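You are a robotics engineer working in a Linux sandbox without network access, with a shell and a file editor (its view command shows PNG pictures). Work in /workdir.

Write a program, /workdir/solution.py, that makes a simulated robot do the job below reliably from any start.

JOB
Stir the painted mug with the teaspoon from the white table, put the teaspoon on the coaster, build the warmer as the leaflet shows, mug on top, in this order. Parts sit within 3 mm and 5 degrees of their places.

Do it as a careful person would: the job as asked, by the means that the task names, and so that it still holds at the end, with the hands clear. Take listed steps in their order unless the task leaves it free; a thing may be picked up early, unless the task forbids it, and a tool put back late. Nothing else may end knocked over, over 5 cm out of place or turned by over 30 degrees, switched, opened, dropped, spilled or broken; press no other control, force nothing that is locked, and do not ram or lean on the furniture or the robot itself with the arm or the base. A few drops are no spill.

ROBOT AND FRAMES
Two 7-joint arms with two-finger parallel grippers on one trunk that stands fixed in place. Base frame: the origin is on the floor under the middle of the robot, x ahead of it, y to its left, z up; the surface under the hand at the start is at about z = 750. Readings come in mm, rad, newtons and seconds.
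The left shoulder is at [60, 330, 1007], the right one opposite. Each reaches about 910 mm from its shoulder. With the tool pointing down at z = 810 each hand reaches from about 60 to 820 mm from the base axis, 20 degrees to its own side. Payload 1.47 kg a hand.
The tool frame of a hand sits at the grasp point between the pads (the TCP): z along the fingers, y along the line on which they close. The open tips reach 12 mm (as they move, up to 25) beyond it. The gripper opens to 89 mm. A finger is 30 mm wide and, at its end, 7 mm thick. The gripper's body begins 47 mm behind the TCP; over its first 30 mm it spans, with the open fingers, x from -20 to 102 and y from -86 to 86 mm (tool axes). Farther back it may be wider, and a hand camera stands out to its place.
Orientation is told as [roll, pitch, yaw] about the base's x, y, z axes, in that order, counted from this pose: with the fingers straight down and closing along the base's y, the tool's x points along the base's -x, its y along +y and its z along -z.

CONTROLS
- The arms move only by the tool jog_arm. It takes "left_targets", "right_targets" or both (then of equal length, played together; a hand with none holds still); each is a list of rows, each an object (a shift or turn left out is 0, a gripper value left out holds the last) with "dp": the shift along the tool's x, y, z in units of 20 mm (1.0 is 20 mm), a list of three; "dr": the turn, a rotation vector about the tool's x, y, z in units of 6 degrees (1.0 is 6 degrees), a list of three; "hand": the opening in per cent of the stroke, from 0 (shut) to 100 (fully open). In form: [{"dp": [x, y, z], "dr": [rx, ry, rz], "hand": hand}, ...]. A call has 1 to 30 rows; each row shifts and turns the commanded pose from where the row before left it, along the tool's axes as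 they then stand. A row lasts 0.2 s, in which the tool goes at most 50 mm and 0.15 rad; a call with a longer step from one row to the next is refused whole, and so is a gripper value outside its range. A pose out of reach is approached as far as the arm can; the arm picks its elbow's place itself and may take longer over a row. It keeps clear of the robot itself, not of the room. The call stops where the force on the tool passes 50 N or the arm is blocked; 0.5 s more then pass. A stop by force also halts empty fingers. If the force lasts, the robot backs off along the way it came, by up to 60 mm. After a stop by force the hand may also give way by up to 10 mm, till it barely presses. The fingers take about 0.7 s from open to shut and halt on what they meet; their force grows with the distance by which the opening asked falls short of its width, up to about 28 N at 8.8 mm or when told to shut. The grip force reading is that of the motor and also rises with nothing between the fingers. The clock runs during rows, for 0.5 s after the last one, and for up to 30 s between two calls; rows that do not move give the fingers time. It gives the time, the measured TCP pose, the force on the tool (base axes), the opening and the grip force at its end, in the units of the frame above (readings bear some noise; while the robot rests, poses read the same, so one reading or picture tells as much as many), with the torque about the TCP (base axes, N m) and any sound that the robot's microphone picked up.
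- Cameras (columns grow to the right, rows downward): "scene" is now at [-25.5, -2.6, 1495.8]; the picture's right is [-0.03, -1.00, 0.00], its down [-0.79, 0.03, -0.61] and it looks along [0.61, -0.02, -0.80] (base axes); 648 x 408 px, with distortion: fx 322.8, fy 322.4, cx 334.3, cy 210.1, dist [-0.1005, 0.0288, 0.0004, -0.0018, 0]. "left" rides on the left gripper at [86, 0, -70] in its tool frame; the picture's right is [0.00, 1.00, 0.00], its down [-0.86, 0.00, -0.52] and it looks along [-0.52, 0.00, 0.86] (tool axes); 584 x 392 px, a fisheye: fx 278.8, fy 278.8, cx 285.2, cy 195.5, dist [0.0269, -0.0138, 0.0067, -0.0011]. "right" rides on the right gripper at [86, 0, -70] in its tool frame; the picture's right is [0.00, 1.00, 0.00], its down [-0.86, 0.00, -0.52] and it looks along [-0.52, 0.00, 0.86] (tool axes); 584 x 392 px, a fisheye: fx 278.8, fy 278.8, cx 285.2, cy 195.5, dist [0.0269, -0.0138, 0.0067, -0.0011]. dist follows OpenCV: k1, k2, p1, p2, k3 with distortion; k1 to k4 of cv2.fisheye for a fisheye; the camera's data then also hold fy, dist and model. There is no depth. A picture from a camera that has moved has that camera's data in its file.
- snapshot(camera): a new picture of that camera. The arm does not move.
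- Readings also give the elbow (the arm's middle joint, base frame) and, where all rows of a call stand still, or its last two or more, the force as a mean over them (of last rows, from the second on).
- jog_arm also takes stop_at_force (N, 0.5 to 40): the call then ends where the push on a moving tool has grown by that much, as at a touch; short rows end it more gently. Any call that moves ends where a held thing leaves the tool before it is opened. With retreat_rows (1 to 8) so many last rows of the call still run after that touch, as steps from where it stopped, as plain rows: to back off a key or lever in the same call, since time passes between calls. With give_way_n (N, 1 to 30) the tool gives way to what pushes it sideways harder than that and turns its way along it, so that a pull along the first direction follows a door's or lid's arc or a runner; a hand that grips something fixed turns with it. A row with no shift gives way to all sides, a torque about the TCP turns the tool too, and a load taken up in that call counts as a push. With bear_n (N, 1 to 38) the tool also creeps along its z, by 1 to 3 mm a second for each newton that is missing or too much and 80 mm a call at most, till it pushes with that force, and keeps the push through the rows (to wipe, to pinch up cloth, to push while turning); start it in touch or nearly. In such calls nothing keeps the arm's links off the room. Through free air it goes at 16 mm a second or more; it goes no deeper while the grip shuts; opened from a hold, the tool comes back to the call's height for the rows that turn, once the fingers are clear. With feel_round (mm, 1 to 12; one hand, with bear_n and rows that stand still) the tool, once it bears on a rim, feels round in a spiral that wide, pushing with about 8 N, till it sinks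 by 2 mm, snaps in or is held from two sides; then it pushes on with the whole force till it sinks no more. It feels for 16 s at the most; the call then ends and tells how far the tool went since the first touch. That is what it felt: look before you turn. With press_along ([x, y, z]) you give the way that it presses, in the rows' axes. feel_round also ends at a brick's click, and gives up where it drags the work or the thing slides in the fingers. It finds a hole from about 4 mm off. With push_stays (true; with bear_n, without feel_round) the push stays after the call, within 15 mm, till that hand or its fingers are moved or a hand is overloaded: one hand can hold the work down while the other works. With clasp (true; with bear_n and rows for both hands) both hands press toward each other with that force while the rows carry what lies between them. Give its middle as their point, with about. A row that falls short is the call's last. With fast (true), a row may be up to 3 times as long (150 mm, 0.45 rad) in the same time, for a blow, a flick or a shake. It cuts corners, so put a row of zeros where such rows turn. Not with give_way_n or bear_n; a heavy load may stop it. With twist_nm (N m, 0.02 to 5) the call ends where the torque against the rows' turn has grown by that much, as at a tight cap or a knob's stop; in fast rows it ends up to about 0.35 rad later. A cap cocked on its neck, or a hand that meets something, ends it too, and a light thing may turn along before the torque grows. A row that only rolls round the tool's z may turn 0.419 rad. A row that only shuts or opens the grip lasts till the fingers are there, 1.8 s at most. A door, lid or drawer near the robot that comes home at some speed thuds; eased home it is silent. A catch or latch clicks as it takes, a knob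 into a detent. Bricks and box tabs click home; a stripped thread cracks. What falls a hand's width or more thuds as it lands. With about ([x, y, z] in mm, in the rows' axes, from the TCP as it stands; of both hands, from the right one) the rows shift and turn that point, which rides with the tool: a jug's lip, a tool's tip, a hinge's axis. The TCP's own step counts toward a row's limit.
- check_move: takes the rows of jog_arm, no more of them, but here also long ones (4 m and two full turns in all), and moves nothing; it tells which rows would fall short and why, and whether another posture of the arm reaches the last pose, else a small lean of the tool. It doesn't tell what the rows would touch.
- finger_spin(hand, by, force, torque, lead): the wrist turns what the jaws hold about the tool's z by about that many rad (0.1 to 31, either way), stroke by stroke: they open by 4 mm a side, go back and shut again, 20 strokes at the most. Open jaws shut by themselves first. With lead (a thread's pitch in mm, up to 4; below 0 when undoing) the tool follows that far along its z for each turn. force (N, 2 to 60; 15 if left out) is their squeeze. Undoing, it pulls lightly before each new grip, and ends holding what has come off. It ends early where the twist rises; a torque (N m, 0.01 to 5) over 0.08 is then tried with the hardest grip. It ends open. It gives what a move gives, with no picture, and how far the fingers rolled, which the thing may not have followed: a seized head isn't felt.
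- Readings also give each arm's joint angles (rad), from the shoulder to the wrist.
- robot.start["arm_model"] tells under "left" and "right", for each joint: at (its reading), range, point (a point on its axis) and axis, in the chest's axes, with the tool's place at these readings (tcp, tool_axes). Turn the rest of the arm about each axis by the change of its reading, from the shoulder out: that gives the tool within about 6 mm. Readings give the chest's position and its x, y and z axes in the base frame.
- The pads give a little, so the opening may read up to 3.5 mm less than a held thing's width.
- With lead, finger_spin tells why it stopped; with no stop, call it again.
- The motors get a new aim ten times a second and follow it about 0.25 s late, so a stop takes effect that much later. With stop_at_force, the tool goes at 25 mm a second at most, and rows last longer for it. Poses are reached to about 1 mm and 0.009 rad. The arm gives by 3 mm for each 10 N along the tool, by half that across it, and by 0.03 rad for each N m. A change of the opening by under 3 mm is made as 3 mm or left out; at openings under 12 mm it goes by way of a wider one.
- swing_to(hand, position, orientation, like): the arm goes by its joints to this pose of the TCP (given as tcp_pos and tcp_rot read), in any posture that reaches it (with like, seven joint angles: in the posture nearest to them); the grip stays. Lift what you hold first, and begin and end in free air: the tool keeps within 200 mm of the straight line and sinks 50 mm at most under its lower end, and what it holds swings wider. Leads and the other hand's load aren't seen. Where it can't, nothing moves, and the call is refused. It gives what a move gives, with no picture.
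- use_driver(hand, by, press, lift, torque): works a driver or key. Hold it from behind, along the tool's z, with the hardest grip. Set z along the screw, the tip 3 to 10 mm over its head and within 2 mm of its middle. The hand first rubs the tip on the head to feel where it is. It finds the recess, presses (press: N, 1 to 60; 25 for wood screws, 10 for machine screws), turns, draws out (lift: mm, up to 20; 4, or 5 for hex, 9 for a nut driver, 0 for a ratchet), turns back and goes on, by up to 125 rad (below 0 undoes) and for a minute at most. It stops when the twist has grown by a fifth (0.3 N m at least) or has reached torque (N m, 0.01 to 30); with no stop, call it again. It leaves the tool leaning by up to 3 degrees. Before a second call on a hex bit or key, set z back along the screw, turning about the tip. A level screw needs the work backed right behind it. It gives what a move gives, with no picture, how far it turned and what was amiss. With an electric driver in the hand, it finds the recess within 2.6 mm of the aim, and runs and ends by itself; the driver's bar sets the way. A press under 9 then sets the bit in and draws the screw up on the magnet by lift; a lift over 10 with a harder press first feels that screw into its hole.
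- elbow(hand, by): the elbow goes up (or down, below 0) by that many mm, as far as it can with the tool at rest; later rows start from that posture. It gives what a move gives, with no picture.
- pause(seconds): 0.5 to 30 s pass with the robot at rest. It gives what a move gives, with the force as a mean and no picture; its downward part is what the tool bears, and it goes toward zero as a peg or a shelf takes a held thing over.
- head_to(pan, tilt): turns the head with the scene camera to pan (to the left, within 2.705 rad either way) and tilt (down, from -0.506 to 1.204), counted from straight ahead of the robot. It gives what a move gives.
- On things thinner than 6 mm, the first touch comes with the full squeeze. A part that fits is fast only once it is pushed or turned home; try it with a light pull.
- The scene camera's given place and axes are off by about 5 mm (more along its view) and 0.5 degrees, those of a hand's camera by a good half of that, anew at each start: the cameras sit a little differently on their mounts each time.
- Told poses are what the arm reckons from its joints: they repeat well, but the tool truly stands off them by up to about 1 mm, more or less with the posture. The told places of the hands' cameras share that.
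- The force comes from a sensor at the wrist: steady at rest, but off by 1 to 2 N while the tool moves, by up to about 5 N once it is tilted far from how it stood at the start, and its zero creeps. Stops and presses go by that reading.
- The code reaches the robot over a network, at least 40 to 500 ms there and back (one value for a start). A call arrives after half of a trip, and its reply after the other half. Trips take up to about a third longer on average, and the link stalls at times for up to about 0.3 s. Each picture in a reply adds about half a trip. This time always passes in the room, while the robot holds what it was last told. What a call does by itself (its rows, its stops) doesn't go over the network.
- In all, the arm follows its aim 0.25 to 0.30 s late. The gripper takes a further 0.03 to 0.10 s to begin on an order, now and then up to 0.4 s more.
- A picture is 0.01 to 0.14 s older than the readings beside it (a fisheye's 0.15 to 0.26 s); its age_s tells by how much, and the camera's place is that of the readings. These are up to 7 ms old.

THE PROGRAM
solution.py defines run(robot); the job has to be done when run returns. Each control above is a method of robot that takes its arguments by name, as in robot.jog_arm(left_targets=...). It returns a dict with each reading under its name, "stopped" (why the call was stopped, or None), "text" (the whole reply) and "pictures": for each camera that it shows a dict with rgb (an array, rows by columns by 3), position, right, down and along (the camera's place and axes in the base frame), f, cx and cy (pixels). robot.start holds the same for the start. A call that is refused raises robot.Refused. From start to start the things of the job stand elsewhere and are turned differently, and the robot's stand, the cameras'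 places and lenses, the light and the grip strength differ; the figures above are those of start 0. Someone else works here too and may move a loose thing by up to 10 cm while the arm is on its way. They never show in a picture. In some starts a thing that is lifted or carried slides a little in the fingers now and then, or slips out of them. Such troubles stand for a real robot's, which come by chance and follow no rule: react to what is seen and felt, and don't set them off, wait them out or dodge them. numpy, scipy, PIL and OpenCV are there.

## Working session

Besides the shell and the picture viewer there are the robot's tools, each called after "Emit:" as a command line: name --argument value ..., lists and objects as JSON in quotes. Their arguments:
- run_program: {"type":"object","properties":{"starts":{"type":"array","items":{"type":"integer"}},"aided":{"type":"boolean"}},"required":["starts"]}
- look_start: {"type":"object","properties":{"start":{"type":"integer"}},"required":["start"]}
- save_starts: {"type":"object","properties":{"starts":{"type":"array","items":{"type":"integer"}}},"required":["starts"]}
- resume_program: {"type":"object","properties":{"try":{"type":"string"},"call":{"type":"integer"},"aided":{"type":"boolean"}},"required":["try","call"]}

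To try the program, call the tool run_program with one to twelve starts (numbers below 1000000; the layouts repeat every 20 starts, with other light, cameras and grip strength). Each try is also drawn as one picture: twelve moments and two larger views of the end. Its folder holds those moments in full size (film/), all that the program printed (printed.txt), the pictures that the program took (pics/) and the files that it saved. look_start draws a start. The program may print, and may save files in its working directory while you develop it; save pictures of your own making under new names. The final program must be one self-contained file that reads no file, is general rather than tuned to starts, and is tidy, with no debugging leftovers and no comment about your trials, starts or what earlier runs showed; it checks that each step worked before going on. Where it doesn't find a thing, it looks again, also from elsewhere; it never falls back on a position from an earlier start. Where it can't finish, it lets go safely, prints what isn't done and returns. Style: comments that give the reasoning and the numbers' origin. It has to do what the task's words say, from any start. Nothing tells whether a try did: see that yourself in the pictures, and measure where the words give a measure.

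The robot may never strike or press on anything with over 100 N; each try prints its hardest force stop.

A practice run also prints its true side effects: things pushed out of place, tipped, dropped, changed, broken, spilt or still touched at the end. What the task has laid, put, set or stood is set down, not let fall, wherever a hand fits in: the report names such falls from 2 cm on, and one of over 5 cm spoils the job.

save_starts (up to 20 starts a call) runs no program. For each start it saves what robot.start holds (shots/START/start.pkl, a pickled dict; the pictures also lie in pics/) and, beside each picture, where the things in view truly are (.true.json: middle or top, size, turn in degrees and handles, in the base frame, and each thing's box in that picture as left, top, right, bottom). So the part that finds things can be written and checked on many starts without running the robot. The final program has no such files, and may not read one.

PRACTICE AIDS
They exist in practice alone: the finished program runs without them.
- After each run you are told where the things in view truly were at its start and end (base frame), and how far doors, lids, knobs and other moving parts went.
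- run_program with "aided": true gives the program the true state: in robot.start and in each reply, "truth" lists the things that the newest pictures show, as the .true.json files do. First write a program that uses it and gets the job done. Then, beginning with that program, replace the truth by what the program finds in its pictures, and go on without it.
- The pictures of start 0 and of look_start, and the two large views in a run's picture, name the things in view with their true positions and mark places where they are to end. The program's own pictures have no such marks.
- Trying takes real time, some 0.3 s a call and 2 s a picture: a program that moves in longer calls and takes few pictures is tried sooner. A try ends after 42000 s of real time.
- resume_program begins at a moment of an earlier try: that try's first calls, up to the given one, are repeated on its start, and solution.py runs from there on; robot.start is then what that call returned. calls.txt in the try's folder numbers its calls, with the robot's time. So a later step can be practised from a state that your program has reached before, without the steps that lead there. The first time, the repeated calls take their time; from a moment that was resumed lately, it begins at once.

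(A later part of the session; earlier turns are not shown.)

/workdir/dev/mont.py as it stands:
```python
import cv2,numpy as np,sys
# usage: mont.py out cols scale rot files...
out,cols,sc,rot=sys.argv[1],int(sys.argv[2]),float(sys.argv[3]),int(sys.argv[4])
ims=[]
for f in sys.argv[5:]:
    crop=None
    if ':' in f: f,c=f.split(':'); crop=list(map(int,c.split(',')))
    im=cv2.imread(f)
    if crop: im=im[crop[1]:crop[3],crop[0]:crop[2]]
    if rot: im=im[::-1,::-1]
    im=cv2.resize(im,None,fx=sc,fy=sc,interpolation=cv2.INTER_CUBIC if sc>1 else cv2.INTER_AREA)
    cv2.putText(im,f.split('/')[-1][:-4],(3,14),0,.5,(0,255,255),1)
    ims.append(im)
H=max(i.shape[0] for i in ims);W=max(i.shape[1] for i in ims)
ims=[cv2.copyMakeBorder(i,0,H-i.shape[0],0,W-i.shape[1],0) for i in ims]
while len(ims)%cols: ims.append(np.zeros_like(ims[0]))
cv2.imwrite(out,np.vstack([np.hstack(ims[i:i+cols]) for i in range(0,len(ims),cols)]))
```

View /workdir/view/a.png

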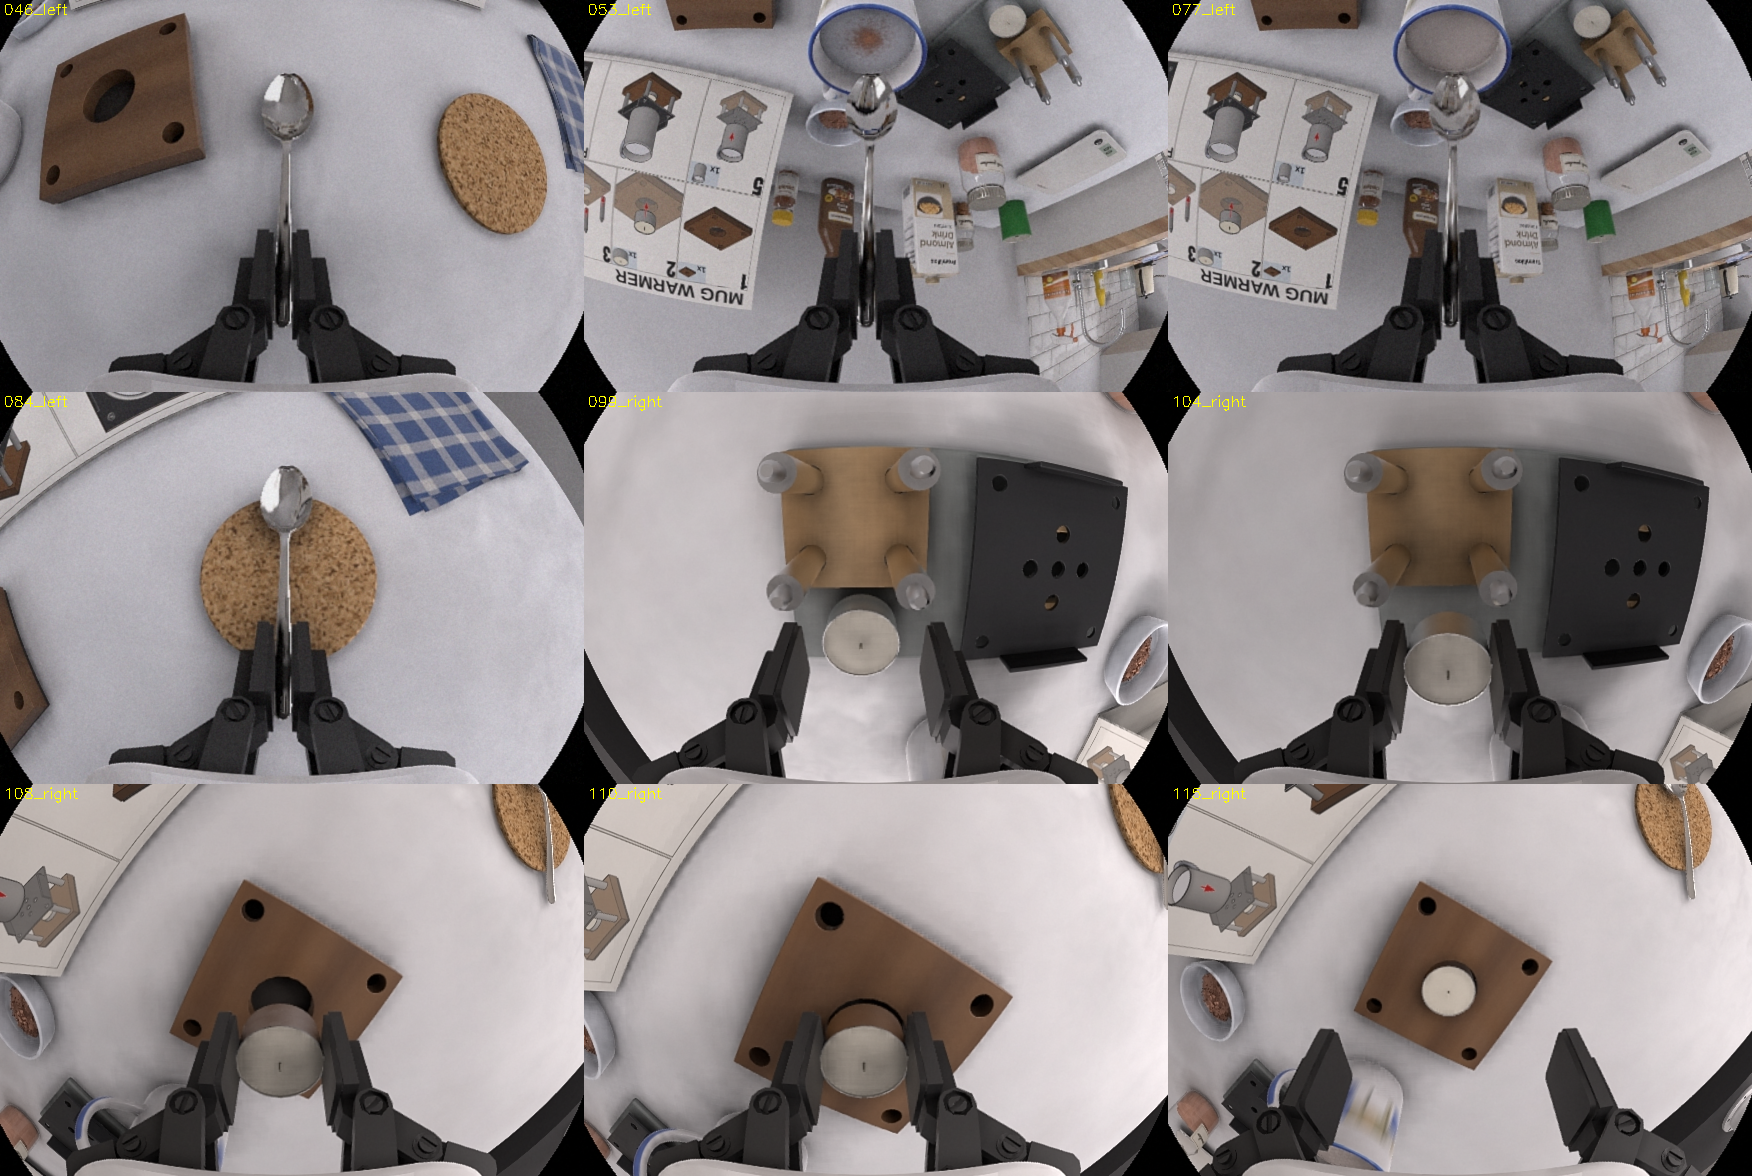

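```bash
cd /workdir && P=runs/009_start3/pics; python3 dev/mont.py view/a.png 3 1 0 $P/121_left.png $P/124_left.png $P/130_left.png $P/133_left.png $P/135_left.png $P/227_left.png $P/233_left.png $P/242_left.png $P/244_left.png $P/249_left.png $P/258_right.png $P/268_right.png 
```

```text
(no output)
```

View /workdir/view/a.png

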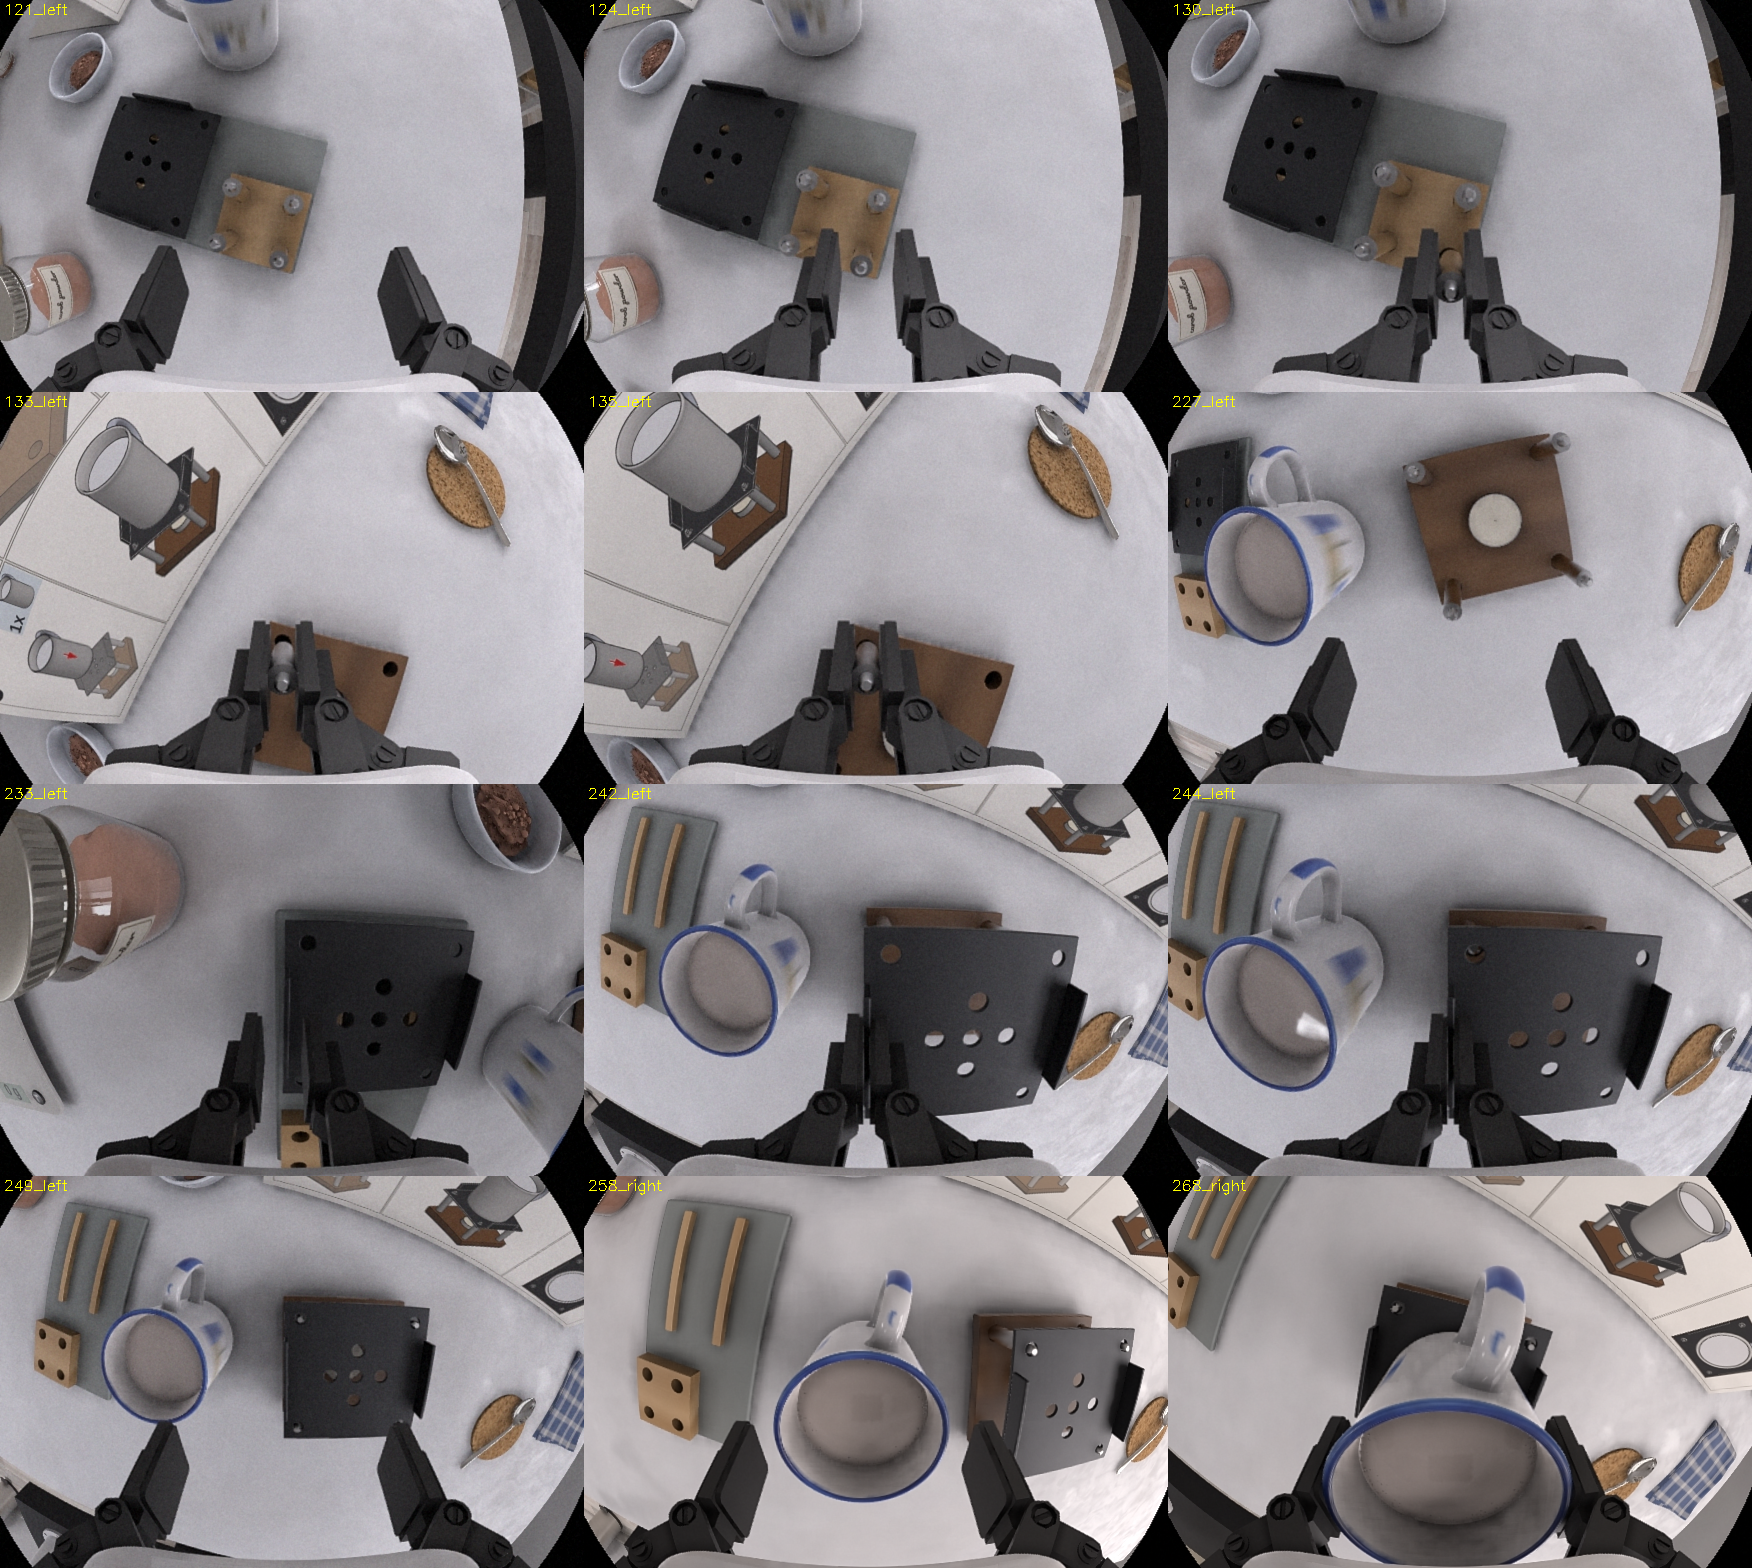

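```bash
cd /workdir && for s in 1 6 5 4; do echo == $s; sed -n '/PLAN teaspoon/,/STIR/p' runs/009_start$s/log.txt | cut -c1-330 | head -24; done
```

```text
== 1
PLAN teaspoon 5.6 right -73 15
   . 44.0 r 25 [401.8  -7.7 849.7] F [ 0.6 -0.5  0.3] w 88.8 j [118. -22.  58. 136.]
   . 45.2 r 1 [401.8  -7.7 849.8] F [ 0.2 -0.3  0.3] w 28.0 j [118. -22.  58. 136.]
   . 46.4 r 3 [401.3  -7.6 801.8] F [ 0.7 -0.7  0.7] w 28.0 j [120. -25.  52. 139.]
   . 47.9 r 4 [401.3  -7.8 783.3] F [ 0.6 -0.3  0.7] w 28.0 j [120. -27.  49. 141.]
   . 49.9 r 8 [401.7  -7.4 778.1] F [ 0.4 -0.5  1. ] w 28.0 j [120. -27.  49. 141.] stopped in row 7 (right hand): the force on the tool changed by as much as was asked
   . 50.7 r 1 [401.4  -7.4 779.1] F [ 0.8 -0.5  0.6] w 28.0 j [120. -27.  49. 141.]
   . 51.7 r 1 [401.9  -6.9 780.6] F [0.2 0.3 2.6] w 7.7 j [120. -27.  49. 141.] stops so far: 1, the hardest at 50 N stopped in row 1 (right hand): the force on the tool passed its limit at 50 N (the readings are from after the stop)
TROUBLE the right arm was stopped
[('teaspoon', [410.0, -50.0, 757.0], 4), ('painted mug', [426.0, 108.0, 801.0], 0), ('coaster', [578.0, -279.0, 753.0], 0), ('warmer base', [573.0, -47.0, 759.0], 0), ('warmer leg', [492.0, 297.0, 793.0], 0), ('warmer leg', [532.0, 297.0, 793.0], 0), ('warmer leg', [492.0, 261.0, 793.0], 0), ('warmer leg', [532.0, 261.0, 793.0],
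[('teaspoon', [410.0, -50.0, 757.0], 4), ('painted mug', [426.0, 108.0, 801.0], 0), ('coaster', [578.0, -279.0, 753.0], 0), ('warmer base', [573.0, -47.0, 759.0], 0), ('warmer leg', [492.0, 297.0, 793.0], 0), ('warmer leg', [532.0, 297.0, 793.0], 0), ('warmer leg', [492.0, 261.0, 793.0], 0), ('warmer leg', [532.0, 261.0, 793.0],
[('teaspoon', [410.0, -50.0, 757.0], 4), ('painted mug', [426.0, 108.0, 801.0], 0), ('coaster', [578.0, -279.0, 753.0], 0), ('warmer base', [573.0, -47.0, 759.0], 0), ('warmer leg', [492.0, 297.0, 793.0], 0), ('warmer leg', [532.0, 297.0, 793.0], 0), ('warmer leg', [492.0, 261.0, 793.0], 0), ('warmer leg', [532.0, 261.0, 793.0],
== 6
PLAN teaspoon 1.9 right 77 -8
   . 44.8 r 10 [444.5 -82.6 847.2] F [0.2 0.  0.2] w 88.8 j [123.  -5.  52. -39.]
   . 46.3 r 1 [444.8 -82.6 847.4] F [ 0.1 -0.1  0.1] w 28.0 j [123.  -5.  52. -39.]
   . 47.6 r 3 [444.8 -82.7 799.7] F [ 0.2 -0.1  0.3] w 28.0 j [125.  -3.  44. -40.]
   . 49.5 r 4 [444.7 -82.3 781. ] F [ 0.2 -0.2  0.3] w 28.0 j [125.  -3.  41. -40.]
   . 51.5 r 8 [444.8 -82.6 776.9] F [ 0.  -0.1  0.3] w 28.0 j [126.  -3.  41. -40.] stopped in row 7 (right hand): the force on the tool changed by as much as was asked
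   . 52.4 r 1 [445.1 -82.3 778. ] F [-0.1 -0.2  0.1] w 28.0 j [125.  -3.  41. -40.]
   . 53.6 r 1 [445.3 -81.9 779.1] F [0.3 0.1 3. ] w 0.0 j [125.  -3.  41. -40.] stops so far: 1, the hardest at 50 N stopped in row 1 (right hand): the force on the tool passed its limit at 50 N (the readings are from after the stop)
TROUBLE the right arm was stopped
[('teaspoon', [439.0, -123.0, 757.0], 2), ('painted mug', [595.0, -19.0, 801.0], 0), ('coaster', [517.0, -376.0, 753.0], 0), ('warmer base', [564.0, -181.0, 759.0], 0), ('warmer leg', [492.0, 197.0, 793.0], 0), ('warmer leg', [532.0, 197.0, 793.0], 0), ('warmer leg', [492.0, 161.0, 793.0], 0), ('warmer leg', [532.0, 161.0, 793.0
[('teaspoon', [439.0, -123.0, 757.0], 2), ('painted mug', [595.0, -19.0, 801.0], 0), ('coaster', [517.0, -376.0, 753.0], 0), ('warmer base', [564.0, -181.0, 759.0], 0), ('warmer leg', [492.0, 197.0, 793.0], 0), ('warmer leg', [532.0, 197.0, 793.0], 0), ('warmer leg', [492.0, 161.0, 793.0], 0), ('warmer leg', [532.0, 161.0, 793.0
[('teaspoon', [439.0, -123.0, 757.0], 2), ('painted mug', [595.0, -19.0, 801.0], 0), ('coaster', [517.0, -376.0, 753.0], 0), ('warmer base', [564.0, -181.0, 759.0], 0), ('warmer leg', [492.0, 197.0, 793.0], 0), ('warmer leg', [532.0, 197.0, 793.0], 0), ('warmer leg', [492.0, 161.0, 793.0], 0), ('warmer leg', [532.0, 161.0, 793.0
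== 5
PLAN teaspoon 3.4 right 195 -8
   . 47.9 r 41 [ 646.2 -390.4  848. ] F [0.  0.3 0.1] w 88.7 j [103.  40.  51. 133.]
   . 49.2 r 1 [ 646.1 -390.8  848.1] F [-0.1  0.1  0.1] w 27.5 j [103.  40.  51. 133.]
   . 50.3 r 3 [ 646.4 -390.5  799.4] F [0.  0.2 0. ] w 27.5 j [104.  44.  46. 130.]
   . 51.8 r 4 [ 646.5 -390.4  782.1] F [0.1 0.2 0.2] w 27.5 j [104.  47.  45. 128.]
   . 54.0 r 8 [ 647.  -391.   775.2] F [-0.3  0.5  2.3] w 27.5 j [104.  48.  44. 128.]
   . 54.8 r 1 [ 646.8 -390.9  775.2] F [0.3 0.3 0.9] w 27.5 j [104.  48.  44. 128.]
   . 55.9 r 1 [ 646.7 -390.9  775.3] F [-0.3  0.4  0.4] w 8.8 j [104.  48.  44. 128.]
held gripped teaspoon world [ 1. -0.  0.] tool [-1.  -0.3  0.1] tilt 1 0 yaw 15.0 15
   . 58.0 r 6 [ 647.1 -391.   800.1] F [-0.1  0.1 -0.4] w 8.8 j [104.  45.  46. 129.]
held lifted teaspoon world [0.6 0.1 0.2] tool [-0.6 -0.1 -0.1] tilt 1 0 yaw 15.0 15
GOAL teaspoon 0.7 -40 82
   . 69.3 r 50 [668.9 -39.8 993.1] F [-0.1  0.2 -0.7] w 8.8 j [ 86. -69.  68. 121.]
SLID over teaspoon world [ 2.3 -2.6  1.8] tool [2.2 0.5 3.1] tilt 90 90 yaw -50.0 131
   . 73.2 r 24 [667.1 -38.1 917.1] F [ 0.   0.4 -0.2] w 0.0 j [ 85. -68.  67. 128.] stopped in row 16 (right hand): the held thing left the tool
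TROUBLE the teaspoon slipped out of the fingers
[('teaspoon', [697.0, -57.0, 818.0], 114), ('painted mug', [689.0, -70.0, 801.0], 0), ('coaster', [527.0, -376.0, 753.0], 0), ('warmer base', [621.0, -225.0, 759.0], 0), ('warmer leg', [592.0, 147.0, 793.0], 0), ('warmer leg', [632.0, 147.0, 793.0], 0), ('warmer leg', [592.0, 111.0, 793.0], 0), ('warmer leg', [632.0, 111.0, 793.
[('teaspoon', [697.0, -56.0, 818.0], 114), ('painted mug', [689.0, -70.0, 801.0], 0), ('coaster', [527.0, -376.0, 753.0], 0), ('warmer base', [621.0, -225.0, 759.0], 0), ('warmer leg', [592.0, 147.0, 793.0], 0), ('warmer leg', [632.0, 147.0, 793.0], 0), ('warmer leg', [592.0, 111.0, 793.0], 0), ('warmer leg', [632.0, 111.0, 793.
[('teaspoon', [697.0, -55.0, 818.0], 115), ('painted mug', [689.0, -70.0, 801.0], 0), ('coaster', [527.0, -376.0, 753.0], 0), ('warmer base', [621.0, -225.0, 759.0], 0), ('warmer leg', [592.0, 147.0, 793.0], 0), ('warmer leg', [632.0, 147.0, 793.0], 0), ('warmer leg', [592.0, 111.0, 793.0], 0), ('warmer leg', [632.0, 111.0, 793.
== 4
PLAN teaspoon 2.8 right 134 0
   . 49.7 r 14 [ 448.7 -301.4  846.9] F [0.  0.2 0. ] w 88.7 j [ 144.   -2.   40. -129.]
   . 51.8 r 1 [ 448.9 -301.3  846.9] F [-0.1  0.2 -0.1] w 28.1 j [ 144.   -2.   40. -129.]
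   . 53.2 r 3 [ 448.5 -301.9  799.1] F [-0.3  0.1  0.2] w 28.1 j [ 145.    2.   32. -132.]
   . 55.4 r 4 [ 448.8 -302.1  781.5] F [-0.1  0.4  0.1] w 28.1 j [ 146.    5.   28. -133.]
   . 57.8 r 8 [ 449.  -302.2  775.1] F [0.3 0.2 0.2] w 28.1 j [ 146.    5.   27. -134.] stopped in row 8 (right hand): the force on the tool changed by as much as was asked
   . 58.9 r 1 [ 448.6 -302.2  775.9] F [0.2 0.1 0. ] w 28.1 j [ 146.    5.   27. -134.]
   . 60.1 r 1 [ 448.7 -302.   776. ] F [ 0.4  0.  -0.1] w 8.3 j [ 146.    5.   27. -133.]
held gripped teaspoon world [ 0. -0.  0.] tool [-0.  0.  0.] tilt 1 0 yaw -47.0 -46
   . 62.7 r 6 [ 449.  -301.9  801.2] F [0. 0. 0.] w 8.3 j [ 145.    2.   32. -131.]
held lifted teaspoon world [-1.3 -0.1 -0.2] tool [ 0.8 -1.   0.2] tilt 1 0 yaw -47.0 -46
GOAL teaspoon 0.2 133 90
   . 68.5 r 21 [486.5 -97.1 993.5] F [-0.1  0.   0. ] w 8.3 j [  85.   67.  126. -137.]
held over teaspoon world [-0.7 -1.   0.4] tool [ 0.4 -1.2 -0.3] tilt 90 90 yaw -120.0 96
   . 74.4 r 23 [486.  -97.1 877.9] F [-0.3 -0.2  0.1] w 8.3 j [  81.   63.  121. -146.]
STIR touch False
```

```bash
cd /workdir && python3 dev/mont.py view/a.png 4 2.2 0 runs/009_start1/pics/037_right.png:190,140,390,392 runs/009_start1/pics/044_right.png:190,140,390,392 runs/009_start6/pics/037_right.png:190,140,390,392 runs/009_start6/pics/044_right.png:190,140,390,392 runs/009_start5/pics/045_right.png:190,140,390,392 runs/009_start5/pics/047_right.png:190,140,390,392 runs/009_start5/pics/052_right.png:190,140,390,392 runs/009_start4/pics/047_right.png:190,140,390,392
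```

```text
(no output)
```

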